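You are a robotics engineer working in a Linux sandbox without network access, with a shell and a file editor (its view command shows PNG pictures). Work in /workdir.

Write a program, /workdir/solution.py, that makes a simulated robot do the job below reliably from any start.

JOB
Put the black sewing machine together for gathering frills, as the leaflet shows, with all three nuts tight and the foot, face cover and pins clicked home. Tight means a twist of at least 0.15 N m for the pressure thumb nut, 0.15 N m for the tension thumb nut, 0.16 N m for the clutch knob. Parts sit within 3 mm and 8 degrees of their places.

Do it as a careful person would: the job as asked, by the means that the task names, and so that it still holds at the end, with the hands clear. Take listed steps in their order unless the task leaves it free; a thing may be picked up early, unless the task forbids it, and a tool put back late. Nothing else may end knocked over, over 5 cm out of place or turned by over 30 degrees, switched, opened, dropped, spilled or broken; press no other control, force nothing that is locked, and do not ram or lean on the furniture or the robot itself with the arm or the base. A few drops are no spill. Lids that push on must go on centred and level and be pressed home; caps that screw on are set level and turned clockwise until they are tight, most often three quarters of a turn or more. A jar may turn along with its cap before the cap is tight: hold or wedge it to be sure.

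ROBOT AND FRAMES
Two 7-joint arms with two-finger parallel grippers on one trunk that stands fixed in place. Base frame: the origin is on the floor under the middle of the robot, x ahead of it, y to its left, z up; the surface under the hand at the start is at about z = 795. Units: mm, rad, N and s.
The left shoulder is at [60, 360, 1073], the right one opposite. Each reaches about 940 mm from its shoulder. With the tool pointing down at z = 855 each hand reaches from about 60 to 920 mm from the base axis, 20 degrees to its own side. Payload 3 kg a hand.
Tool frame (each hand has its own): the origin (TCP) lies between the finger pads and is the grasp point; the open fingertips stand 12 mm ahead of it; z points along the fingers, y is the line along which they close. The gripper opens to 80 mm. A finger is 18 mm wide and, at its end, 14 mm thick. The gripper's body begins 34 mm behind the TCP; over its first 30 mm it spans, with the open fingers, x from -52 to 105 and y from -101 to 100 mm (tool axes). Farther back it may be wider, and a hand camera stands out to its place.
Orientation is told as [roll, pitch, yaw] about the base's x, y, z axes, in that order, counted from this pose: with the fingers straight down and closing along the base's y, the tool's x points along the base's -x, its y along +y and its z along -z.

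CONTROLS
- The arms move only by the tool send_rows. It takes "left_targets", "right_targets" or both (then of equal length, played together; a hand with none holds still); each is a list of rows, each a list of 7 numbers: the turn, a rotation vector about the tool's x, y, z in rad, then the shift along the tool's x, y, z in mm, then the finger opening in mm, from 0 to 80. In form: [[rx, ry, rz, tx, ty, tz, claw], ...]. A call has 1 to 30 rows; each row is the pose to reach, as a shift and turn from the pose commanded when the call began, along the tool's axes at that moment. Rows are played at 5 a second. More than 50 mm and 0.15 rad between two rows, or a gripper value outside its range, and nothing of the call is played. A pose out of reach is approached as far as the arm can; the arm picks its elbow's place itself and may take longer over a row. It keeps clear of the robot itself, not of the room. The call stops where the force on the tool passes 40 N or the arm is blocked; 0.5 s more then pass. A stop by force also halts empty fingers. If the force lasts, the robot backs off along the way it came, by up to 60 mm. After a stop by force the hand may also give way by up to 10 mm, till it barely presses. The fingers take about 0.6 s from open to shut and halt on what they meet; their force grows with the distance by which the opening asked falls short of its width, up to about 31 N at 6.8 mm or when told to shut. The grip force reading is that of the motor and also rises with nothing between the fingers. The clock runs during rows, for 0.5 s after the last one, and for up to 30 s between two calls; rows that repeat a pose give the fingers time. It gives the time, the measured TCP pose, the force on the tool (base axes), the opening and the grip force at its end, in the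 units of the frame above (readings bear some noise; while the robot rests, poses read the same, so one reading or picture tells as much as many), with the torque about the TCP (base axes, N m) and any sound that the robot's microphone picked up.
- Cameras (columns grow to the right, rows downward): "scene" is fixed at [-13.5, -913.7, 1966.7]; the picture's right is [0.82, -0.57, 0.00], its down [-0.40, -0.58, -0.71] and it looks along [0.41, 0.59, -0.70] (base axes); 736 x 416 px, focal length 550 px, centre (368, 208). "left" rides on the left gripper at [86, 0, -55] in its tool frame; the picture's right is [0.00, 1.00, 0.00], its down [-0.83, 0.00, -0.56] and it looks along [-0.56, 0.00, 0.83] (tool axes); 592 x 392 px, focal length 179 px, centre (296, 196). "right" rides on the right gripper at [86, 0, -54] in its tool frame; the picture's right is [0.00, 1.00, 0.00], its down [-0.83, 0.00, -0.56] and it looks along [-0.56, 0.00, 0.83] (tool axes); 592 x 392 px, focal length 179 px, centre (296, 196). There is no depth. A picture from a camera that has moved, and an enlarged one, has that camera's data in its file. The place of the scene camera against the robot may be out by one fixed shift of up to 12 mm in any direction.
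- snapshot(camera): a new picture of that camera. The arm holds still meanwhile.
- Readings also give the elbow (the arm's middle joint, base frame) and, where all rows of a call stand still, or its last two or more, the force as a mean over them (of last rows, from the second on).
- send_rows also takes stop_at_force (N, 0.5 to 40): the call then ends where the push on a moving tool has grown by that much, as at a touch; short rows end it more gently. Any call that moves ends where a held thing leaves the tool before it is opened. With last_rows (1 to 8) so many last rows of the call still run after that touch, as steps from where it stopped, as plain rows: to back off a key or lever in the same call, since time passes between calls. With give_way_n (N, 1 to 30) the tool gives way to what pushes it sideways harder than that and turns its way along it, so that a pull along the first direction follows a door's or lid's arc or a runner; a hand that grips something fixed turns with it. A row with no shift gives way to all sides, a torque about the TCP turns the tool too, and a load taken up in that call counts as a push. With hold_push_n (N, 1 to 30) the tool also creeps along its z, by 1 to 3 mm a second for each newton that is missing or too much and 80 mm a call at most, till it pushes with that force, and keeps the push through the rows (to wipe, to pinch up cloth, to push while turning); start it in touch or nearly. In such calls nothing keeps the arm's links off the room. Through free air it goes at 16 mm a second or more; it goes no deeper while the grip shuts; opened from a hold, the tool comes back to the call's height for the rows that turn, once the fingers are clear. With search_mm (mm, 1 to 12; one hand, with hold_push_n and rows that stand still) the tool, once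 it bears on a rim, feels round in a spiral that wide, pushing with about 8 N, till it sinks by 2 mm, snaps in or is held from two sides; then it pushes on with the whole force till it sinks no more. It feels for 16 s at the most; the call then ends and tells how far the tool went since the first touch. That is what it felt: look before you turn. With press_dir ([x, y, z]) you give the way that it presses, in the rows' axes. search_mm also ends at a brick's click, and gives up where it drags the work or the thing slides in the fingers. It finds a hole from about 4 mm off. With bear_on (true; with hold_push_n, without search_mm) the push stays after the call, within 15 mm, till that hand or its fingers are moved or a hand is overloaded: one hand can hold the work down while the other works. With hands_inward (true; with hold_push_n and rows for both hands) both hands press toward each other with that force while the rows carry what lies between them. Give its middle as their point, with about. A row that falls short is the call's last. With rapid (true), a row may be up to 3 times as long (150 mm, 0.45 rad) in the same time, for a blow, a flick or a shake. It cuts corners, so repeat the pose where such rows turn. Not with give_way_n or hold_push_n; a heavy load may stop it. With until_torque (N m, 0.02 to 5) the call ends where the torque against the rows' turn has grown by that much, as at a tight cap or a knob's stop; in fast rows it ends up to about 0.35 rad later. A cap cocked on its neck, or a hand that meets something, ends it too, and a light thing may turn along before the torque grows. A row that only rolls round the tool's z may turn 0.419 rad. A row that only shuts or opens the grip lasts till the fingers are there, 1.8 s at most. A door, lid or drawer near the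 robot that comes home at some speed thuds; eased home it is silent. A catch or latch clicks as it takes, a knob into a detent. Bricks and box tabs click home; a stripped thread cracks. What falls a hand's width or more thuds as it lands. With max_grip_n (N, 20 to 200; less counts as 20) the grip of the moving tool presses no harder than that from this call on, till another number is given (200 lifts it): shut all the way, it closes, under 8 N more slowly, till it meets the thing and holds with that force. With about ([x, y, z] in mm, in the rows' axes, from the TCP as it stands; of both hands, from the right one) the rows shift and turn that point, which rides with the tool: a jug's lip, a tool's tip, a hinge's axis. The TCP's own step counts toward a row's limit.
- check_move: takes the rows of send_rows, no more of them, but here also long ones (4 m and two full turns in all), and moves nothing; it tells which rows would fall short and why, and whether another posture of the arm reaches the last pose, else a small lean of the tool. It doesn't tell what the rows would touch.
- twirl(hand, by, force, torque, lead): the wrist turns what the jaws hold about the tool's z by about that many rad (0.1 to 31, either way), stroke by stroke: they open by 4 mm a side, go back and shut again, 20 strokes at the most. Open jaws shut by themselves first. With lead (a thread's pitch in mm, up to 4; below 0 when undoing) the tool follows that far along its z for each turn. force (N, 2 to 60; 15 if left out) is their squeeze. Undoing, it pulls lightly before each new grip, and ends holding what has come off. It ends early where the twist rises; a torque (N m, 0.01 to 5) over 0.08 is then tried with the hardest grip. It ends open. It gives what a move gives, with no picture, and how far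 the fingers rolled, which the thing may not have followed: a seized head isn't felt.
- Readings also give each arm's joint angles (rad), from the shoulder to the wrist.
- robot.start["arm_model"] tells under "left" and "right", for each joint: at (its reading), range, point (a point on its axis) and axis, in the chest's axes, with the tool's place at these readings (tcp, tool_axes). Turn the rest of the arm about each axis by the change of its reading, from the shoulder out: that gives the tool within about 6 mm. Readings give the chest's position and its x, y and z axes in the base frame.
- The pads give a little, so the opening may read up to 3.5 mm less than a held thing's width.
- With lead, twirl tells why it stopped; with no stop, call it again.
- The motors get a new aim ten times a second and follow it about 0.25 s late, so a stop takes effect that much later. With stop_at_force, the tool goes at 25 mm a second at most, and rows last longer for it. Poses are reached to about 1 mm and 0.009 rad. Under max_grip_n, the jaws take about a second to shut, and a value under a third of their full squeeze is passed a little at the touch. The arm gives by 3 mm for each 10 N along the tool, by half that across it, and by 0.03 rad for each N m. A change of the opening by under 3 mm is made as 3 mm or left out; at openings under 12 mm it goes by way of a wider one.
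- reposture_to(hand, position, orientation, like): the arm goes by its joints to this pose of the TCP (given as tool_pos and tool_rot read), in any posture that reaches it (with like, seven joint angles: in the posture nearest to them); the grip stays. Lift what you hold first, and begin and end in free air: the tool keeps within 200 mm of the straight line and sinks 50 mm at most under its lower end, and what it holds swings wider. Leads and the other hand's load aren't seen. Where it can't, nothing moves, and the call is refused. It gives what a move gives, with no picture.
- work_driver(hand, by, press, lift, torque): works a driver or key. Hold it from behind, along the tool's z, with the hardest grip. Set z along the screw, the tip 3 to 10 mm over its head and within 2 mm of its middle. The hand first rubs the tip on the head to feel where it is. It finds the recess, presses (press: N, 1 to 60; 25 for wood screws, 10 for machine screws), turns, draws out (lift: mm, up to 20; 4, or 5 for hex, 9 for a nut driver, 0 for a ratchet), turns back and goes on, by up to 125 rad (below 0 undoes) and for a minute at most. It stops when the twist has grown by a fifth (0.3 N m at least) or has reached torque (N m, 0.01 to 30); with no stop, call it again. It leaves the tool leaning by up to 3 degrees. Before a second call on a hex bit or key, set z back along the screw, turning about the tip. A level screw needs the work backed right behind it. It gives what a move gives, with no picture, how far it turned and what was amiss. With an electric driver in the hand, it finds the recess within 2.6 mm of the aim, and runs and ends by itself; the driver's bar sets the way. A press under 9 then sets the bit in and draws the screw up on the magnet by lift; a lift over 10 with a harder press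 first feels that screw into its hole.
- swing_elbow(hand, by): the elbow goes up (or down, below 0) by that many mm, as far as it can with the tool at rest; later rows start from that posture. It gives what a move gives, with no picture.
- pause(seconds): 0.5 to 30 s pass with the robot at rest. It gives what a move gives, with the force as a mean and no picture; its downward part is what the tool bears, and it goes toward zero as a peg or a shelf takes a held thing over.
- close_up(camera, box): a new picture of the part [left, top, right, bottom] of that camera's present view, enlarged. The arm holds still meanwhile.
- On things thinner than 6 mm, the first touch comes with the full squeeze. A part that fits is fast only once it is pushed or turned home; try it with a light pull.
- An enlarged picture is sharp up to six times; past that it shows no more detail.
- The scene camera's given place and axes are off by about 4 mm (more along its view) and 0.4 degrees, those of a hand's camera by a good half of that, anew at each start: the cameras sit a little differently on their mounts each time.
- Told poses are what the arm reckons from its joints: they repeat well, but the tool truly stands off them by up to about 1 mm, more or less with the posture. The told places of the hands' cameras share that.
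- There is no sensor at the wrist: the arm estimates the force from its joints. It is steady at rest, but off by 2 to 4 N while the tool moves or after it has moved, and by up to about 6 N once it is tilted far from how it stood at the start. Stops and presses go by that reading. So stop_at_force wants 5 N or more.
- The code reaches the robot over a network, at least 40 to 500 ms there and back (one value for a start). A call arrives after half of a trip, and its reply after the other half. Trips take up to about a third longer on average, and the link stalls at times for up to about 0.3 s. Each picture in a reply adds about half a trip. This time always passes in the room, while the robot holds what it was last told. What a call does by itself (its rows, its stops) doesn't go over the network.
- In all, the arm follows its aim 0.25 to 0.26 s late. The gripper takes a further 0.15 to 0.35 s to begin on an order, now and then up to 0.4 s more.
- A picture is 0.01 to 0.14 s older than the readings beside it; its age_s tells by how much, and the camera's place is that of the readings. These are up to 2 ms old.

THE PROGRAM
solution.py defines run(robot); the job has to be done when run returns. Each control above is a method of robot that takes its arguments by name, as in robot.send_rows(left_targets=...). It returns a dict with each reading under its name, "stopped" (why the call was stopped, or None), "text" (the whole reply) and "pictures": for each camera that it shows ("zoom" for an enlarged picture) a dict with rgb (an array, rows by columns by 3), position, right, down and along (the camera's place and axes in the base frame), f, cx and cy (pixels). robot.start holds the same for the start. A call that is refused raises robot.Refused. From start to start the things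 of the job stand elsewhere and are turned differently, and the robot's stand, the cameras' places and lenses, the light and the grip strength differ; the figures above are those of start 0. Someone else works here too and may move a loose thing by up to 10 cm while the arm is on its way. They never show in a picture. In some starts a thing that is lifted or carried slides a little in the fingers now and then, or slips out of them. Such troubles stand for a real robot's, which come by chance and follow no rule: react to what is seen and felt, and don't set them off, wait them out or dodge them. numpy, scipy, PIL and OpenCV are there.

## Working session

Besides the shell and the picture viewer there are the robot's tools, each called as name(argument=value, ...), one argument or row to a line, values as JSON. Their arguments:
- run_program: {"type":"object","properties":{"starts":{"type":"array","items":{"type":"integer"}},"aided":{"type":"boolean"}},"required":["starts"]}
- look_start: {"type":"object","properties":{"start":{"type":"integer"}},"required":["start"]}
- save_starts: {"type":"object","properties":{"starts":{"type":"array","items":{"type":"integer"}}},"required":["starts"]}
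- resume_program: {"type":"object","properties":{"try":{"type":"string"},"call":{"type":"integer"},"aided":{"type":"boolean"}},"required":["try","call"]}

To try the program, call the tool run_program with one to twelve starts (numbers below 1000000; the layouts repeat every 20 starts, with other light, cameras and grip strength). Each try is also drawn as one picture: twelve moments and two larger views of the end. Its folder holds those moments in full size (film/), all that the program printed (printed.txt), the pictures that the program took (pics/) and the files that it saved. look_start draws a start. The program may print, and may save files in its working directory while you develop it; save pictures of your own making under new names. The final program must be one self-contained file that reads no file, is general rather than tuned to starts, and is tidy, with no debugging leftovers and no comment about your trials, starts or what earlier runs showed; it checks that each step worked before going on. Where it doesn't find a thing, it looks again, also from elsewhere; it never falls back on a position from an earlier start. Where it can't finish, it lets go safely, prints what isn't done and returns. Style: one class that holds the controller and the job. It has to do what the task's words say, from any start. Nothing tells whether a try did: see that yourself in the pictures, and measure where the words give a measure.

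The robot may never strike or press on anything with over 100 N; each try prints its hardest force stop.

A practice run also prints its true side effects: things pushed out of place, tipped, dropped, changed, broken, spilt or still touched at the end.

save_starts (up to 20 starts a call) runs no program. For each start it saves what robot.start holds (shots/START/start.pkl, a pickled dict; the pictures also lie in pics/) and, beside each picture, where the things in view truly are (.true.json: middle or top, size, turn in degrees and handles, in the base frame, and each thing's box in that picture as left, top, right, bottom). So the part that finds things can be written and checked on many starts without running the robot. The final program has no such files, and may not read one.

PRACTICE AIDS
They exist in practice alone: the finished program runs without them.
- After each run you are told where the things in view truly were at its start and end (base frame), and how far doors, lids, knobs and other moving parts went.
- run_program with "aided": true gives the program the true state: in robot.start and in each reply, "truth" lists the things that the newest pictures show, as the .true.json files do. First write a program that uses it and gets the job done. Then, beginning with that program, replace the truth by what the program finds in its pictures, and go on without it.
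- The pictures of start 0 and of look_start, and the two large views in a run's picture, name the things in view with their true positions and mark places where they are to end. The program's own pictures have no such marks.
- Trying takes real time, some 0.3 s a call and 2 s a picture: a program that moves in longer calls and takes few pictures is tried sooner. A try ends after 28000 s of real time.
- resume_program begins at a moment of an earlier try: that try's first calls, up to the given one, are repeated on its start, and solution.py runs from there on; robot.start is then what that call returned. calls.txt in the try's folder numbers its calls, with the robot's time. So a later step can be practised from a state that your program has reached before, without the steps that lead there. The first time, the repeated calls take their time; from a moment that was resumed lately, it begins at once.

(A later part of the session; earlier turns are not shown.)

run_program(
  starts=[304,305,306,307,308,309,310,311,312,313,314,315],
)

```text
start 304: the program ran to its end; ended at 2220 s after 828 calls; force stops 1, the hardest at 40 N; side effects: none; picture: runs/036_start304/film.png
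truly, at the start (base frame, mm): bobbin case middle [456.0, 176.0, 745.0], turned 128.0 degrees; wound bobbin middle [492.0, 123.0, 746.0], turned -124.0 degrees; bobbin cover plate middle [580.0, 282.0, 747.0], turned -131.0 degrees; long spring middle [424.0, -119.0, 749.0], turned -85.0 degrees; tension disc middle [789.0, 368.0, 758.0], turned -118.0 degrees; tension disc middle [763.0, 319.0, 758.0], turned -118.0 degrees; short spring middle [518.0, 29.0, 746.0], turned -16.0 degrees; spoked hand wheel middle [641.0, -429.0, 754.0], turned 168.0 degrees; clutch washer middle [737.0, 271.0, 758.0], turned -118.0 degrees; spool felt middle [842.0, 339.0, 758.0], turned -118.0 degrees; cotton reel middle [567.0, -567.0, 761.0], turned -180.0 degrees; spool felt middle [816.0, 291.0, 758.0], turned -118.0 degrees; cotton reel middle [689.0, -279.0, 761.0], turned 117.0 degrees; gathering foot middle [456.0, 37.0, 756.0], turned -111.0 degrees; face cover middle [577.0, 388.0, 751.0], turned 18.0 degrees; pressure thumb nut middle [791.0, 88.0, 748.0], turned 100.0 degrees
truly, at the end (base frame, mm): bobbin case middle [641.0, 109.0, 783.0], turned 69.0 degrees; wound bobbin middle [641.0, 110.0, 788.0], turned 131.0 degrees; bobbin cover plate middle [641.0, 108.0, 803.0], turned -90.0 degrees; long spring middle [640.0, 46.0, 1013.0], turned -87.0 degrees; tension disc middle [603.0, 43.0, 917.0], turned 90.0 degrees; tension disc middle [607.0, 43.0, 917.0], turned 90.0 degrees; spoked hand wheel middle [640.0, -229.0, 945.0], turned 180.0 degrees; clutch washer middle [640.0, -245.0, 945.0], turned 180.0 degrees; spool felt middle [640.0, -113.0, 997.0], turned -148.0 degrees; cotton reel middle [640.0, -45.0, 1020.0], turned -179.0 degrees; spool felt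 middle [641.0, -46.0, 997.0], turned 2.0 degrees; cotton reel middle [641.0, -112.0, 1020.0], turned 72.0 degrees; gathering foot middle [632.0, 49.0, 819.0], turned -90.0 degrees; face cover middle [640.0, 74.0, 933.0], turned 180.0 degrees; pressure thumb nut middle [640.0, 45.0, 1031.0], turned -101.0 degrees; tension thumb nut middle [583.0, 43.0, 918.0], turned 90.0 degrees
pressure_nut - it is not where it was
washer - it slipped out of the fingers
reel 2 - it slipped out of the fingers
The machine is put together.

start 305: the program ran to its end; ended at 1956 s after 725 calls; force stops 0; side effects: none; picture: runs/036_start305/film.png
truly, at the start (base frame, mm): bobbin case middle [696.0, 394.0, 745.0], turned -128.0 degrees; wound bobbin middle [423.0, 400.0, 746.0], turned -8.0 degrees; bobbin cover plate middle [805.0, -17.0, 747.0], turned -101.0 degrees; long spring middle [438.0, -44.0, 749.0], turned -152.0 degrees; tension disc middle [620.0, 299.0, 758.0], turned -73.0 degrees; tension disc middle [636.0, 246.0, 758.0], turned -73.0 degrees; short spring middle [453.0, -485.0, 746.0], turned 43.0 degrees; spoked hand wheel middle [578.0, -409.0, 754.0], turned -61.0 degrees; clutch washer middle [652.0, 194.0, 758.0], turned -73.0 degrees; spool felt middle [677.0, 317.0, 758.0], turned -73.0 degrees; cotton reel middle [520.0, -637.0, 761.0], turned 34.0 degrees; spool felt middle [693.0, 264.0, 758.0], turned -73.0 degrees; cotton reel middle [420.0, -328.0, 761.0], turned 65.0 degrees; gathering foot middle [414.0, 38.0, 756.0], turned -88.0 degrees; face cover middle [436.0, 253.0, 751.0], turned -107.0 degrees; pressure thumb nut middle [549.0, 162.0, 748.0], turned 76.0 degrees
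truly, at the end (base frame, mm): bobbin case middle [591.0, 59.0, 783.0], turned -172.0 degrees; wound bobbin middle [590.0, 59.0, 788.0], turned -8.0 degrees; bobbin cover plate middle [591.0, 58.0, 803.0], turned -90.0 degrees; long spring middle [590.0, -4.0, 1013.0], turned -152.0 degrees; tension disc middle [553.0, -7.0, 917.0], turned -90.0 degrees; tension disc middle [557.0, -7.0, 917.0], turned -90.0 degrees; short spring middle [545.0, -7.0, 917.0], turned -90.0 degrees; spoked hand wheel middle [590.0, -279.0, 946.0], turned 180.0 degrees; clutch washer middle [590.0, -295.0, 945.0], turned 0.0 degrees; spool felt middle [590.0, -163.0, 997.0], turned -163.0 degrees; cotton reel middle [590.0, -96.0, 1020.0], turned 34.0 degrees; spool felt middle [589.0, -96.0, 997.0], turned 166.0 degrees; cotton reel middle [589.0, -162.0, 1020.0], turned 35.0 degrees; gathering foot middle [582.0, -1.0, 819.0], turned -90.0 degrees; face cover middle [590.0, 24.0, 933.0], turned -177.0 degrees; pressure thumb nut middle [590.0, -5.0, 1031.0], turned 141.0 degrees
reel 1 - this is the lighter reel
The machine is put together.

start 306: the program ran to its end; ended at 1700 s after 763 calls; force stops 0; side effects: none; picture: runs/036_start306/film.png
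truly, at the start (base frame, mm): bobbin case middle [479.0, 269.0, 745.0], turned -168.0 degrees; wound bobbin middle [314.0, 139.0, 746.0], turned -87.0 degrees; bobbin cover plate middle [364.0, 469.0, 747.0], turned -169.0 degrees; long spring middle [399.0, 103.0, 749.0], turned -152.0 degrees; tension disc middle [695.0, 385.0, 758.0], turned -108.0 degrees; tension disc middle [678.0, 333.0, 758.0], turned -108.0 degrees; short spring middle [392.0, -113.0, 746.0], turned -163.0 degrees; spoked hand wheel middle [495.0, -460.0, 754.0], turned 80.0 degrees; clutch washer middle [662.0, 280.0, 758.0], turned -108.0 degrees; spool felt middle [752.0, 367.0, 758.0], turned -108.0 degrees; cotton reel middle [654.0, -417.0, 761.0], turned -32.0 degrees; spool felt middle [736.0, 314.0, 758.0], turned -108.0 degrees; cotton reel middle [462.0, -268.0, 761.0], turned -54.0 degrees; gathering foot middle [398.0, 218.0, 756.0], turned -114.0 degrees; face cover middle [499.0, 393.0, 751.0], turned 84.0 degrees; pressure thumb nut middle [402.0, -30.0, 748.0], turned 113.0 degrees
truly, at the end (base frame, mm): bobbin case middle [540.0, 158.0, 783.0], turned 122.0 degrees; bobbin cover plate middle [541.0, 158.0, 803.0], turned -90.0 degrees; long spring middle [540.0, 94.0, 1013.0], turned -137.0 degrees; tension disc middle [507.0, 93.0, 917.0], turned -90.0 degrees; tension disc middle [503.0, 93.0, 917.0], turned 90.0 degrees; short spring middle [495.0, 93.0, 917.0], turned -90.0 degrees; spoked hand wheel middle [540.0, -179.0, 945.0], turned -180.0 degrees; clutch washer middle [540.0, -195.0, 945.0], turned 0.0 degrees; spool felt middle [541.0, -63.0, 997.0], turned -139.0 degrees; cotton reel middle [540.0, 3.0, 1020.0], turned -31.0 degrees; spool felt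 middle [539.0, 4.0, 997.0], turned -168.0 degrees; cotton reel middle [540.0, -63.0, 1020.0], turned -84.0 degrees; gathering foot middle [532.0, 99.0, 819.0], turned -90.0 degrees; face cover middle [540.0, 124.0, 933.0], turned 180.0 degrees; pressure thumb nut middle [540.0, 95.0, 1031.0], turned -81.0 degrees; tension thumb nut middle [483.0, 93.0, 918.0], turned 90.0 degrees
long_spring - it is not where it was
reel 1 - this is the lighter reel
The machine is put together.

start 307: the program ran to its end; ended at 1904 s after 749 calls; force stops 0; side effects: none; picture: runs/036_start307/film.png
truly, at the start (base frame, mm): bobbin case middle [463.0, 203.0, 745.0], turned 49.0 degrees; wound bobbin middle [743.0, 189.0, 746.0], turned 135.0 degrees; bobbin cover plate middle [364.0, 153.0, 747.0], turned -109.0 degrees; long spring middle [381.0, -128.0, 749.0], turned 36.0 degrees; tension disc middle [570.0, 257.0, 758.0], turned -98.0 degrees; tension disc middle [562.0, 203.0, 758.0], turned -98.0 degrees; short spring middle [323.0, 20.0, 746.0], turned 164.0 degrees; spoked hand wheel middle [406.0, -522.0, 754.0], turned -173.0 degrees; clutch washer middle [554.0, 149.0, 758.0], turned -98.0 degrees; spool felt middle [629.0, 249.0, 758.0], turned -98.0 degrees; cotton reel middle [592.0, -392.0, 761.0], turned 32.0 degrees; spool felt middle [621.0, 195.0, 758.0], turned -98.0 degrees; cotton reel middle [769.0, -203.0, 761.0], turned 30.0 degrees; gathering foot middle [369.0, 72.0, 756.0], turned -76.0 degrees; face cover middle [473.0, 382.0, 751.0], turned -80.0 degrees; pressure thumb nut middle [395.0, -74.0, 748.0], turned -31.0 degrees
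truly, at the end (base frame, mm): bobbin case middle [540.0, 9.0, 783.0], turned -26.0 degrees; wound bobbin middle [539.0, 10.0, 788.0], turned -136.0 degrees; bobbin cover plate middle [541.0, 8.0, 803.0], turned -90.0 degrees; long spring middle [541.0, -55.0, 1013.0], turned 56.0 degrees; tension disc middle [503.0, -57.0, 917.0], turned 90.0 degrees; tension disc middle [507.0, -57.0, 917.0], turned -90.0 degrees; spoked hand wheel middle [540.0, -329.0, 946.0], turned 180.0 degrees; clutch washer middle [540.0, -345.0, 945.0], turned 0.0 degrees; spool felt middle [540.0, -146.0, 997.0], turned 172.0 degrees; cotton reel middle [541.0, -146.0, 1020.0], turned -74.0 degrees; spool felt middle [539.0, -212.0, 997.0], turned 171.0 degrees; cotton reel middle [540.0, -213.0, 1020.0], turned 30.0 degrees; gathering foot middle [532.0, -52.0, 819.0], turned -90.0 degrees; face cover middle [540.0, -26.0, 933.0], turned -180.0 degrees; pressure thumb nut middle [540.0, -55.0, 1031.0], turned -33.0 degrees; tension thumb nut middle [483.0, -57.0, 918.0], turned 90.0 degrees
The machine is put together.

start 308: the program ran to its end; ended at 1623 s after 746 calls; force stops 0; side effects: none; picture: runs/036_start308/film.png
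truly, at the start (base frame, mm): bobbin case middle [288.0, 748.0, 745.0], turned -75.0 degrees; wound bobbin middle [382.0, 844.0, 746.0], turned 137.0 degrees; bobbin cover plate middle [333.0, 658.0, 747.0], turned -93.0 degrees; long spring middle [268.0, 578.0, 749.0], turned -116.0 degrees; tension disc middle [626.0, 669.0, 758.0], turned -75.0 degrees; tension disc middle [640.0, 616.0, 758.0], turned -75.0 degrees; short spring middle [298.0, 176.0, 746.0], turned 17.0 degrees; spoked hand wheel middle [372.0, -8.0, 754.0], turned -24.0 degrees; clutch washer middle [654.0, 563.0, 758.0], turned -75.0 degrees; spool felt middle [684.0, 684.0, 758.0], turned -75.0 degrees; cotton reel middle [552.0, 25.0, 761.0], turned 17.0 degrees; spool felt middle [698.0, 631.0, 758.0], turned -75.0 degrees; cotton reel middle [482.0, 127.0, 761.0], turned -124.0 degrees; gathering foot middle [317.0, 554.0, 756.0], turned -116.0 degrees; face cover middle [429.0, 763.0, 751.0], turned -5.0 degrees; pressure thumb nut middle [565.0, 200.0, 748.0], turned 80.0 degrees
truly, at the end (base frame, mm): bobbin case middle [490.0, 559.0, 783.0], turned 179.0 degrees; wound bobbin middle [491.0, 559.0, 788.0], turned 139.0 degrees; bobbin cover plate middle [491.0, 558.0, 803.0], turned -90.0 degrees; long spring middle [490.0, 495.0, 1013.0], turned -145.0 degrees; tension disc middle [453.0, 493.0, 917.0], turned 90.0 degrees; tension disc middle [457.0, 493.0, 917.0], turned 90.0 degrees; short spring middle [445.0, 493.0, 917.0], turned -90.0 degrees; spoked hand wheel middle [490.0, 221.0, 946.0], turned 0.0 degrees; clutch washer middle [490.0, 205.0, 945.0], turned 0.0 degrees; spool felt middle [490.0, 337.0, 997.0], turned -134.0 degrees; cotton reel middle [490.0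, 403.0, 1020.0], turned 18.0 degrees; spool felt middle [490.0, 404.0, 997.0], turned -17.0 degrees; cotton reel middle [490.0, 337.0, 1020.0], turned 176.0 degrees; gathering foot middle [483.0, 499.0, 819.0], turned -90.0 degrees; face cover middle [490.0, 524.0, 933.0], turned 0.0 degrees; pressure thumb nut middle [490.0, 495.0, 1031.0], turned -45.0 degrees
reel 1 - this is the lighter reel
The machine is put together.

start 309: the program ran to its end; ended at 2911 s after 1152 calls; force stops 1, the hardest at 40 N; side effects: none; picture: runs/036_start309/film.png
truly, at the start (base frame, mm): bobbin case middle [376.0, 264.0, 745.0], turned -99.0 degrees; wound bobbin middle [728.0, 71.0, 746.0], turned 159.0 degrees; bobbin cover plate middle [236.0, 24.0, 747.0], turned -53.0 degrees; long spring middle [309.0, -224.0, 749.0], turned 147.0 degrees; tension disc middle [525.0, 393.0, 758.0], turned -102.0 degrees; tension disc middle [514.0, 340.0, 758.0], turned -102.0 degrees; short spring middle [304.0, 110.0, 746.0], turned -13.0 degrees; spoked hand wheel middle [350.0, -505.0, 754.0], turned -163.0 degrees; clutch washer middle [502.0, 286.0, 758.0], turned -102.0 degrees; spool felt middle [584.0, 381.0, 758.0], turned -102.0 degrees; cotton reel middle [344.0, -304.0, 761.0], turned 128.0 degrees; spool felt middle [572.0, 327.0, 758.0], turned -102.0 degrees; cotton reel middle [487.0, -319.0, 761.0], turned 170.0 degrees; gathering foot middle [261.0, 153.0, 756.0], turned -114.0 degrees; face cover middle [365.0, 490.0, 751.0], turned -168.0 degrees; pressure thumb nut middle [250.0, -59.0, 748.0], turned 129.0 degrees
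truly, at the end (base frame, mm): bobbin case middle [439.0, 108.0, 783.0], turned -100.0 degrees; wound bobbin middle [440.0, 109.0, 788.0], turned 71.0 degrees; bobbin cover plate middle [441.0, 108.0, 803.0], turned -90.0 degrees; long spring middle [439.0, 45.0, 1013.0], turned 118.0 degrees; tension disc middle [407.0, 43.0, 917.0], turned 90.0 degrees; tension disc middle [403.0, 43.0, 917.0], turned -90.0 degrees; short spring middle [395.0, 43.0, 917.0], turned 90.0 degrees; spoked hand wheel middle [440.0, -229.0, 945.0], turned 0.0 degrees; clutch washer middle [440.0, -245.0, 945.0], turned 0.0 degrees; spool felt middle [440.0, -113.0, 997.0], turned 166.0 degrees; cotton reel middle [439.0, -46.0, 1020.0], turned 97.0 degrees; spool felt middle [441.0, -46.0, 997.0], turned 167.0 degrees; cotton reel middle [441.0, -113.0, 1020.0], turned 99.0 degrees; gathering foot middle [432.0, 49.0, 819.0], turned -90.0 degrees; face cover middle [440.0, 74.0, 933.0], turned 0.0 degrees; pressure thumb nut middle [440.0, 45.0, 1031.0], turned 101.0 degrees
plate - it is not where it was
long_spring - the left hand met something
long_spring - the left hand met something
pressure_nut - it slipped out of the fingers
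felt 2 - it slipped out of the fingers
felt 2 - it is not where it was
felt 2 - it is not where it was
felt 2 - the left arm was stopped on its way
felt 2 - it slipped out of the fingers
The machine is put together.

start 310: the program ran to its end; ended at 2028 s after 905 calls; force stops 0; side effects: none; picture: runs/036_start310/film.png
truly, at the start (base frame, mm): bobbin case middle [648.0, 353.0, 745.0], turned -4.0 degrees; wound bobbin middle [602.0, 198.0, 746.0], turned 117.0 degrees; bobbin cover plate middle [356.0, 541.0, 747.0], turned 132.0 degrees; long spring middle [354.0, -208.0, 749.0], turned 138.0 degrees; tension disc middle [452.0, 446.0, 758.0], turned -82.0 degrees; tension disc middle [460.0, 391.0, 758.0], turned -82.0 degrees; short spring middle [273.0, 58.0, 746.0], turned 99.0 degrees; spoked hand wheel middle [284.0, -339.0, 754.0], turned -158.0 degrees; clutch washer middle [467.0, 337.0, 758.0], turned -82.0 degrees; spool felt middle [512.0, 454.0, 758.0], turned -82.0 degrees; cotton reel middle [455.0, -287.0, 761.0], turned 163.0 degrees; spool felt middle [519.0, 399.0, 758.0], turned -82.0 degrees; cotton reel middle [526.0, -223.0, 761.0], turned -37.0 degrees; gathering foot middle [233.0, 129.0, 756.0], turned -126.0 degrees; face cover middle [285.0, 412.0, 751.0], turned 148.0 degrees; pressure thumb nut middle [253.0, 9.0, 748.0], turned -176.0 degrees
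truly, at the end (base frame, mm): bobbin case middle [440.0, 208.0, 783.0], turned 11.0 degrees; wound bobbin middle [440.0, 208.0, 788.0], turned -168.0 degrees; bobbin cover plate middle [441.0, 208.0, 803.0], turned -90.0 degrees; long spring middle [440.0, 144.0, 1013.0], turned 79.0 degrees; tension disc middle [407.0, 143.0, 917.0], turned 90.0 degrees; tension disc middle [403.0, 143.0, 917.0], turned 90.0 degrees; short spring middle [395.0, 143.0, 917.0], turned 90.0 degrees; spoked hand wheel middle [440.0, -129.0, 946.0], turned 179.0 degrees; clutch washer middle [440.0, -145.0, 945.0], turned 0.0 degrees; spool felt middle [440.0, -12.0, 997.0], turned 37.0 degrees; cotton reel middle [440.0, 54.0, 1020.0], turned 133.0 degrees; spool felt middle [441.0, 53.0, 997.0], turned -173.0 degrees; cotton reel middle [440.0, -12.0, 1020.0], turned -127.0 degrees; gathering foot middle [432.0, 149.0, 819.0], turned -90.0 degrees; face cover middle [440.0, 174.0, 933.0], turned 179.0 degrees; pressure thumb nut middle [440.0, 145.0, 1031.0], turned 163.0 degrees
washer - it does not go in
The machine is put together.

start 311: the program ran to its end; ended at 2142 s after 872 calls; force stops 0; side effects: none; picture: runs/036_start311/film.png
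truly, at the start (base frame, mm): bobbin case middle [331.0, 327.0, 745.0], turned 118.0 degrees; wound bobbin middle [484.0, 628.0, 746.0], turned 82.0 degrees; bobbin cover plate middle [383.0, 484.0, 747.0], turned -36.0 degrees; long spring middle [324.0, 27.0, 749.0], turned -17.0 degrees; tension disc middle [634.0, 638.0, 758.0], turned -96.0 degrees; tension disc middle [629.0, 583.0, 758.0], turned -96.0 degrees; short spring middle [465.0, 538.0, 746.0], turned -75.0 degrees; spoked hand wheel middle [473.0, -133.0, 754.0], turned -15.0 degrees; clutch washer middle [623.0, 529.0, 758.0], turned -96.0 degrees; spool felt middle [694.0, 632.0, 758.0], turned -96.0 degrees; cotton reel middle [605.0, -148.0, 761.0], turned 1.0 degrees; spool felt middle [688.0, 577.0, 758.0], turned -96.0 degrees; cotton reel middle [534.0, 9.0, 761.0], turned 108.0 degrees; gathering foot middle [389.0, 332.0, 756.0], turned -87.0 degrees; face cover middle [463.0, 712.0, 751.0], turned -6.0 degrees; pressure thumb nut middle [432.0, 621.0, 748.0], turned 163.0 degrees
truly, at the end (base frame, mm): bobbin case middle [539.0, 409.0, 783.0], turned -152.0 degrees; wound bobbin middle [539.0, 408.0, 788.0], turned -23.0 degrees; bobbin cover plate middle [540.0, 408.0, 803.0], turned -90.0 degrees; long spring middle [541.0, 345.0, 1013.0], turned -17.0 degrees; tension disc middle [503.0, 343.0, 917.0], turned -90.0 degrees; tension disc middle [507.0, 343.0, 917.0], turned 90.0 degrees; spoked hand wheel middle [540.0, 71.0, 945.0], turned 0.0 degrees; clutch washer middle [540.0, 55.0, 945.0], turned 180.0 degrees; spool felt middle [541.0, 187.0, 997.0], turned -126.0 degrees; cotton reel middle [540.0, 254.0, 1020.0], turned 1.0 degrees; spool felt middle [540.0, 254.0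, 997.0], turned 174.0 degrees; cotton reel middle [540.0, 187.0, 1020.0], turned -71.0 degrees; gathering foot middle [532.0, 349.0, 819.0], turned -90.0 degrees; face cover middle [540.0, 374.0, 933.0], turned 0.0 degrees; pressure thumb nut middle [540.0, 345.0, 1031.0], turned -68.0 degrees; tension thumb nut middle [483.0, 343.0, 918.0], turned -90.0 degrees
reel 1 - this is the lighter reel
reel 1 - it is not where it was
The machine is put together.

start 312: the program ran to its end; ended at 2940 s after 1259 calls; force stops 0; side effects: none; picture: runs/036_start312/film.png
truly, at the start (base frame, mm): bobbin case middle [363.0, 361.0, 745.0], turned -100.0 degrees; wound bobbin middle [459.0, 365.0, 746.0], turned -156.0 degrees; bobbin cover plate middle [247.0, 242.0, 747.0], turned -84.0 degrees; long spring middle [595.0, -68.0, 749.0], turned -14.0 degrees; tension disc middle [554.0, 251.0, 758.0], turned -68.0 degrees; tension disc middle [575.0, 200.0, 758.0], turned -68.0 degrees; short spring middle [461.0, -277.0, 746.0], turned 126.0 degrees; spoked hand wheel middle [278.0, -383.0, 754.0], turned 57.0 degrees; clutch washer middle [595.0, 148.0, 758.0], turned -68.0 degrees; spool felt middle [610.0, 273.0, 758.0], turned -68.0 degrees; cotton reel middle [403.0, -256.0, 761.0], turned -91.0 degrees; spool felt middle [630.0, 222.0, 758.0], turned -68.0 degrees; cotton reel middle [430.0, -463.0, 761.0], turned 115.0 degrees; gathering foot middle [250.0, 42.0, 756.0], turned -112.0 degrees; face cover middle [362.0, 224.0, 751.0], turned 9.0 degrees; pressure thumb nut middle [414.0, -304.0, 748.0], turned -114.0 degrees
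truly, at the end (base frame, mm): bobbin case middle [440.0, 109.0, 783.0], turned -25.0 degrees; wound bobbin middle [441.0, 110.0, 788.0], turned -168.0 degrees; bobbin cover plate middle [441.0, 108.0, 803.0], turned 90.0 degrees; long spring middle [440.0, 44.0, 1013.0], turned -43.0 degrees; tension disc middle [403.0, 43.0, 917.0], turned 90.0 degrees; tension disc middle [407.0, 43.0, 917.0], turned 90.0 degrees; spoked hand wheel middle [440.0, -229.0, 946.0], turned 0.0 degrees; clutch washer middle [440.0, -245.0, 945.0], turned 0.0 degrees; spool felt middle [440.0, -47.0, 997.0], turned 171.0 degrees; cotton reel middle [440.0, -46.0, 1020.0], turned -77.0 degrees; spool felt middle [441.0, -113.0, 997.0], turned -162.0 degrees; cotton reel middle [441.0, -112.0, 1020.0], turned 139.0 degrees; gathering foot middle [432.0, 49.0, 819.0], turned -90.0 degrees; face cover middle [440.0, 74.0, 933.0], turned 180.0 degrees; pressure thumb nut middle [440.0, 45.0, 1031.0], turned 9.0 degrees; tension thumb nut middle [383.0, 43.0, 918.0], turned -90.0 degrees
bobbin - it is not where it was
foot - it slipped out of the fingers
pressure_nut - it slipped out of the fingers
pressure_nut - it does not get tight
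pressure_nut - it slipped out of the fingers
knob - it does not go in
pin 1 - it slipped out of the fingers
The machine is put together.

start 313: the program ran to its end; ended at 1869 s after 863 calls; force stops 0; side effects: none; picture: runs/036_start313/film.png
truly, at the start (base frame, mm): bobbin case middle [341.0, 619.0, 745.0], turned 38.0 degrees; wound bobbin middle [270.0, 511.0, 746.0], turned 5.0 degrees; bobbin cover plate middle [403.0, 444.0, 747.0], turned 156.0 degrees; long spring middle [673.0, 190.0, 749.0], turned -70.0 degrees; tension disc middle [608.0, 443.0, 758.0], turned -71.0 degrees; tension disc middle [626.0, 391.0, 758.0], turned -71.0 degrees; short spring middle [269.0, 7.0, 746.0], turned -140.0 degrees; spoked hand wheel middle [416.0, -288.0, 754.0], turned 127.0 degrees; clutch washer middle [644.0, 339.0, 758.0], turned -71.0 degrees; spool felt middle [665.0, 462.0, 758.0], turned -71.0 degrees; cotton reel middle [557.0, -314.0, 761.0], turned -60.0 degrees; spool felt middle [683.0, 410.0, 758.0], turned -71.0 degrees; cotton reel middle [583.0, -403.0, 761.0], turned -1.0 degrees; gathering foot middle [345.0, 291.0, 756.0], turned -102.0 degrees; face cover middle [497.0, 634.0, 751.0], turned -28.0 degrees; pressure thumb nut middle [334.0, 208.0, 748.0], turned 115.0 degrees
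truly, at the end (base frame, mm): bobbin case middle [491.0, 259.0, 783.0], turned -99.0 degrees; wound bobbin middle [492.0, 258.0, 788.0], turned 65.0 degrees; bobbin cover plate middle [491.0, 258.0, 803.0], turned -90.0 degrees; long spring middle [490.0, 195.0, 1013.0], turned 82.0 degrees; tension disc middle [457.0, 193.0, 917.0], turned 90.0 degrees; tension disc middle [453.0, 193.0, 917.0], turned -90.0 degrees; short spring middle [445.0, 193.0, 917.0], turned 90.0 degrees; spoked hand wheel middle [490.0, -79.0, 946.0], turned -180.0 degrees; clutch washer middle [490.0, -95.0, 945.0], turned -180.0 degrees; spool felt middle [489.0, 104.0, 997.0], turned -162.0 degrees; cotton reel middle [490.0, 105.0, 1020.0], turned -60.0 degrees; spool felt middle [490.0, 38.0, 997.0], turned 168.0 degrees; cotton reel middle [491.0, 38.0, 1020.0], turned -1.0 degrees; gathering foot middle [482.0, 199.0, 819.0], turned -90.0 degrees; face cover middle [490.0, 224.0, 933.0], turned -180.0 degrees; pressure thumb nut middle [490.0, 195.0, 1031.0], turned 99.0 degrees
reel 1 - this is the lighter reel
The machine is put together.

start 314: the program ran to its end; ended at 1923 s after 843 calls; force stops 0; side effects: none; picture: runs/036_start314/film.png
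truly, at the start (base frame, mm): bobbin case middle [405.0, 260.0, 745.0], turned -63.0 degrees; wound bobbin middle [449.0, 431.0, 746.0], turned 90.0 degrees; bobbin cover plate middle [292.0, 271.0, 747.0], turned -93.0 degrees; long spring middle [626.0, -88.0, 749.0], turned 162.0 degrees; tension disc middle [526.0, 433.0, 758.0], turned -88.0 degrees; tension disc middle [528.0, 378.0, 758.0], turned -88.0 degrees; short spring middle [344.0, 70.0, 746.0], turned 64.0 degrees; spoked hand wheel middle [348.0, -418.0, 754.0], turned -99.0 degrees; clutch washer middle [530.0, 323.0, 758.0], turned -88.0 degrees; spool felt middle [586.0, 435.0, 758.0], turned -88.0 degrees; cotton reel middle [664.0, -163.0, 761.0], turned 56.0 degrees; spool felt middle [588.0, 380.0, 758.0], turned -88.0 degrees; cotton reel middle [546.0, -487.0, 761.0], turned -9.0 degrees; gathering foot middle [349.0, 130.0, 756.0], turned -82.0 degrees; face cover middle [322.0, 387.0, 751.0], turned -142.0 degrees; pressure thumb nut middle [688.0, 14.0, 748.0], turned -167.0 degrees
truly, at the end (base frame, mm): bobbin case middle [490.0, 159.0, 783.0], turned -93.0 degrees; wound bobbin middle [490.0, 159.0, 788.0], turned 31.0 degrees; bobbin cover plate middle [491.0, 158.0, 803.0], turned 90.0 degrees; long spring middle [491.0, 95.0, 1013.0], turned 178.0 degrees; tension disc middle [457.0, 93.0, 917.0], turned 90.0 degrees; tension disc middle [453.0, 93.0, 917.0], turned 90.0 degrees; short spring middle [445.0, 93.0, 917.0], turned -90.0 degrees; spoked hand wheel middle [490.0, -179.0, 946.0], turned 180.0 degrees; clutch washer middle [490.0, -195.0, 945.0], turned 0.0 degrees; spool felt middle [489.0, -63.0, 997.0], turned 61.0 degrees; cotton reel middle [490.0, 3.0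, 1020.0], turned -95.0 degrees; spool felt middle [489.0, 4.0, 997.0], turned 32.0 degrees; cotton reel middle [490.0, -63.0, 1020.0], turned -160.0 degrees; gathering foot middle [482.0, 99.0, 819.0], turned -90.0 degrees; face cover middle [490.0, 124.0, 933.0], turned -8.0 degrees; pressure thumb nut middle [490.0, 95.0, 1031.0], turned -9.0 degrees
reel 1 - this is the lighter reel
The machine is put together.

start 315: the program ran to its end; ended at 1150 s after 606 calls; force stops 21, the hardest at 54 N; side effects: none; picture: runs/036_start315/film.png
truly, at the start (base frame, mm): bobbin case middle [551.0, 309.0, 745.0], turned 106.0 degrees; wound bobbin middle [260.0, 314.0, 746.0], turned 13.0 degrees; bobbin cover plate middle [286.0, 403.0, 747.0], turned -108.0 degrees; long spring middle [219.0, 125.0, 749.0], turned 75.0 degrees; tension disc middle [412.0, 504.0, 758.0], turned -95.0 degrees; tension disc middle [407.0, 449.0, 758.0], turned -95.0 degrees; short spring middle [292.0, 63.0, 746.0], turned -147.0 degrees; spoked hand wheel middle [401.0, -352.0, 754.0], turned -131.0 degrees; clutch washer middle [402.0, 394.0, 758.0], turned -95.0 degrees; spool felt middle [472.0, 498.0, 758.0], turned -95.0 degrees; cotton reel middle [547.0, -351.0, 761.0], turned -58.0 degrees; spool felt middle [467.0, 444.0, 758.0], turned -95.0 degrees; cotton reel middle [571.0, -207.0, 761.0], turned -162.0 degrees; gathering foot middle [302.0, 252.0, 756.0], turned -81.0 degrees; face cover middle [664.0, 222.0, 751.0], turned -7.0 degrees; pressure thumb nut middle [236.0, -44.0, 748.0], turned 113.0 degrees
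truly, at the end (base frame, mm): bobbin case middle [439.0, 204.0, 787.0], turned 136.0 degrees; wound bobbin middle [640.0, -6.0, 746.0], turned 107.0 degrees; bobbin cover plate middle [286.0, 403.0, 747.0], turned -108.0 degrees; long spring middle [219.0, 125.0, 749.0], turned 75.0 degrees; tension disc middle [412.0, 504.0, 758.0], turned -95.0 degrees; tension disc middle [407.0, 449.0, 758.0], turned -95.0 degrees; short spring middle [292.0, 63.0, 746.0], turned -147.0 degrees; spoked hand wheel middle [401.0, -352.0, 754.0], turned -131.0 degrees; clutch washer middle [402.0, 394.0, 758.0], turned -95.0 degrees; spool felt middle [472.0, 498.0, 758.0], turned -95.0 degrees; cotton reel middle [547.0, -351.0, 761.0], turned -58.0 degrees; spool felt middle [467.0, 444.0, 758.0], turned -95.0 degrees; cotton reel middle [571.0, -207.0, 761.0], turned -162.0 degrees; gathering foot middle [302.0, 252.0, 756.0], turned -81.0 degrees; face cover middle [664.0, 222.0, 751.0], turned -7.0 degrees; pressure thumb nut middle [236.0, -44.0, 748.0], turned 113.0 degrees
bobbin - the left arm was stopped on its way
bobbin - the left arm was stopped on its way
bobbin - the left hand met something
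bobbin - the left arm was stopped on its way
bobbin - the left hand met something
bobbin - the left arm was stopped on its way
bobbin - the left arm was stopped on its way
bobbin - the left arm was stopped on its way
bobbin - the left arm was stopped on its way
bobbin - the left arm was stopped on its way
bobbin - the left arm was stopped on its way
bobbin - the left hand met something
bobbin - the left arm was stopped on its way
bobbin - the left arm was stopped on its way
bobbin - the left arm was stopped on its way
bobbin - the left arm was stopped on its way
bobbin - the left arm was stopped on its way
bobbin - the left hand met something
bobbin - the left arm was stopped on its way
bobbin - the left arm was stopped on its way
bobbin - the left arm was stopped on its way
bobbin - the left hand met something
bobbin - the left arm was stopped on its way
bobbin - the left arm was stopped on its way
Giving up: the bobbin could not be fitted
Not done: bobbin, plate, foot, cover, disc 1, disc 2, short_spring, tension_nut, long_spring, pressure_nut, wheel, washer, knob, pin 1, pin 2, felt 1, felt 2, reel 1, reel 2
```

```bash
cd /workdir; sed -n 75,215p runs/036_start315/calls.txt | cut -c1-200; ls runs/036_start315/pics | wc -l; ls runs/036_start315/film
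```

```text
75 132.3 s close_up
76 132.9 s close_up
77 139.3 s reposture_to
78 139.6 s close_up
79 152.2 s send_rows
80 159.4 s reposture_to
81 160.8 s send_rows
82 161.1 s close_up
83 162.7 s send_rows
84 163.9 s send_rows
85 164.1 s close_up
86 166.8 s send_rows
87 167.8 s send_rows
88 169.7 s send_rows
89 171.8 s send_rows
90 173.1 s send_rows
91 174.9 s send_rows
92 177.1 s reposture_to
93 179.6 s reposture_to
94 181.1 s reposture_to
95 182.2 s reposture_to
96 183.4 s send_rows
97 184.4 s send_rows
98 186.0 s send_rows
99 193.8 s send_rows
100 195.4 s send_rows
101 209.1 s send_rows
102 210.6 s send_rows
103 212.1 s send_rows
104 213.7 s send_rows
105 215.2 s send_rows
106 215.5 s close_up
107 217.4 s reposture_to
108 220.2 s reposture_to
109 222.6 s reposture_to
110 222.9 s close_up
111 226.2 s close_up
112 231.4 s reposture_to
113 231.7 s close_up
114 234.9 s close_up
115 239.1 s reposture_to
116 239.5 s close_up
117 245.8 s reposture_to
118 246.1 s close_up
119 253.2 s reposture_to
120 256.1 s reposture_to
121 256.4 s close_up
122 264.6 s reposture_to
123 264.9 s close_up
124 270.7 s reposture_to
125 271.0 s close_up
126 285.1 s send_rows
127 289.2 s reposture_to
128 292.4 s reposture_to
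129 293.8 s reposture_to
130 295.5 s reposture_to
131 296.8 s send_rows
132 297.1 s close_up
133 298.5 s send_rows
134 299.6 s send_rows
135 300.0 s close_up
136 302.7 s send_rows
137 303.7 s send_rows
138 305.5 s send_rows
139 307.1 s send_rows
140 308.5 s send_rows
141 310.3 s send_rows
142 313.1 s reposture_to
143 314.7 s reposture_to
144 316.7 s reposture_to
145 318.6 s reposture_to
146 320.3 s reposture_to
147 321.9 s send_rows
148 322.9 s send_rows
149 325.2 s send_rows
150 328.8 s send_rows
151 330.5 s send_rows
152 331.8 s send_rows
153 335.4 s send_rows
154 336.6 s send_rows
155 337.0 s close_up
156 338.4 s send_rows
157 340.1 s send_rows
158 342.8 s reposture_to
159 344.8 s reposture_to
160 347.1 s reposture_to
161 349.2 s reposture_to
162 350.4 s send_rows
163 350.7 s close_up
164 352.0 s send_rows
165 353.2 s send_rows
166 353.5 s close_up
167 356.2 s send_rows
168 357.2 s send_rows
169 359.0 s send_rows
170 360.5 s send_rows
171 361.9 s send_rows
172 363.8 s send_rows
173 366.6 s reposture_to
174 368.6 s reposture_to
175 370.4 s reposture_to
176 373.0 s reposture_to
177 374.7 s reposture_to
178 377.3 s reposture_to
179 379.5 s reposture_to
180 381.1 s send_rows
181 382.1 s send_rows
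182 384.5 s send_rows
183 388.8 s send_rows
184 390.4 s send_rows
185 392.1 s send_rows
186 395.6 s send_rows
187 396.8 s send_rows
188 397.1 s close_up
189 398.4 s send_rows
190 400.3 s send_rows
191 401.5 s reposture_to
192 402.9 s send_rows
193 403.2 s close_up
194 404.7 s send_rows
195 406.1 s send_rows
196 406.3 s close_up
197 409.1 s send_rows
198 410.1 s send_rows
199 411.8 s send_rows
200 413.2 s send_rows
201 414.6 s send_rows
202 416.4 s send_rows
203 418.7 s reposture_to
204 420.7 s reposture_to
205 422.3 s reposture_to
206 425.8 s reposture_to
207 427.1 s reposture_to
208 428.7 s send_rows
209 429.7 s send_rows
210 432.1 s send_rows
211 436.3 s send_rows
212 437.9 s send_rows
213 439.3 s send_rows
214 442.8 s send_rows
215 444.0 s send_rows
216
00_0s.png
01_39s.png
02_77s.png
03_121s.png
04_180s.png
05_271s.png
06_421s.png
07_578s.png
08_752s.png
09_882s.png
10_1031s.png
11_1150s.png
```

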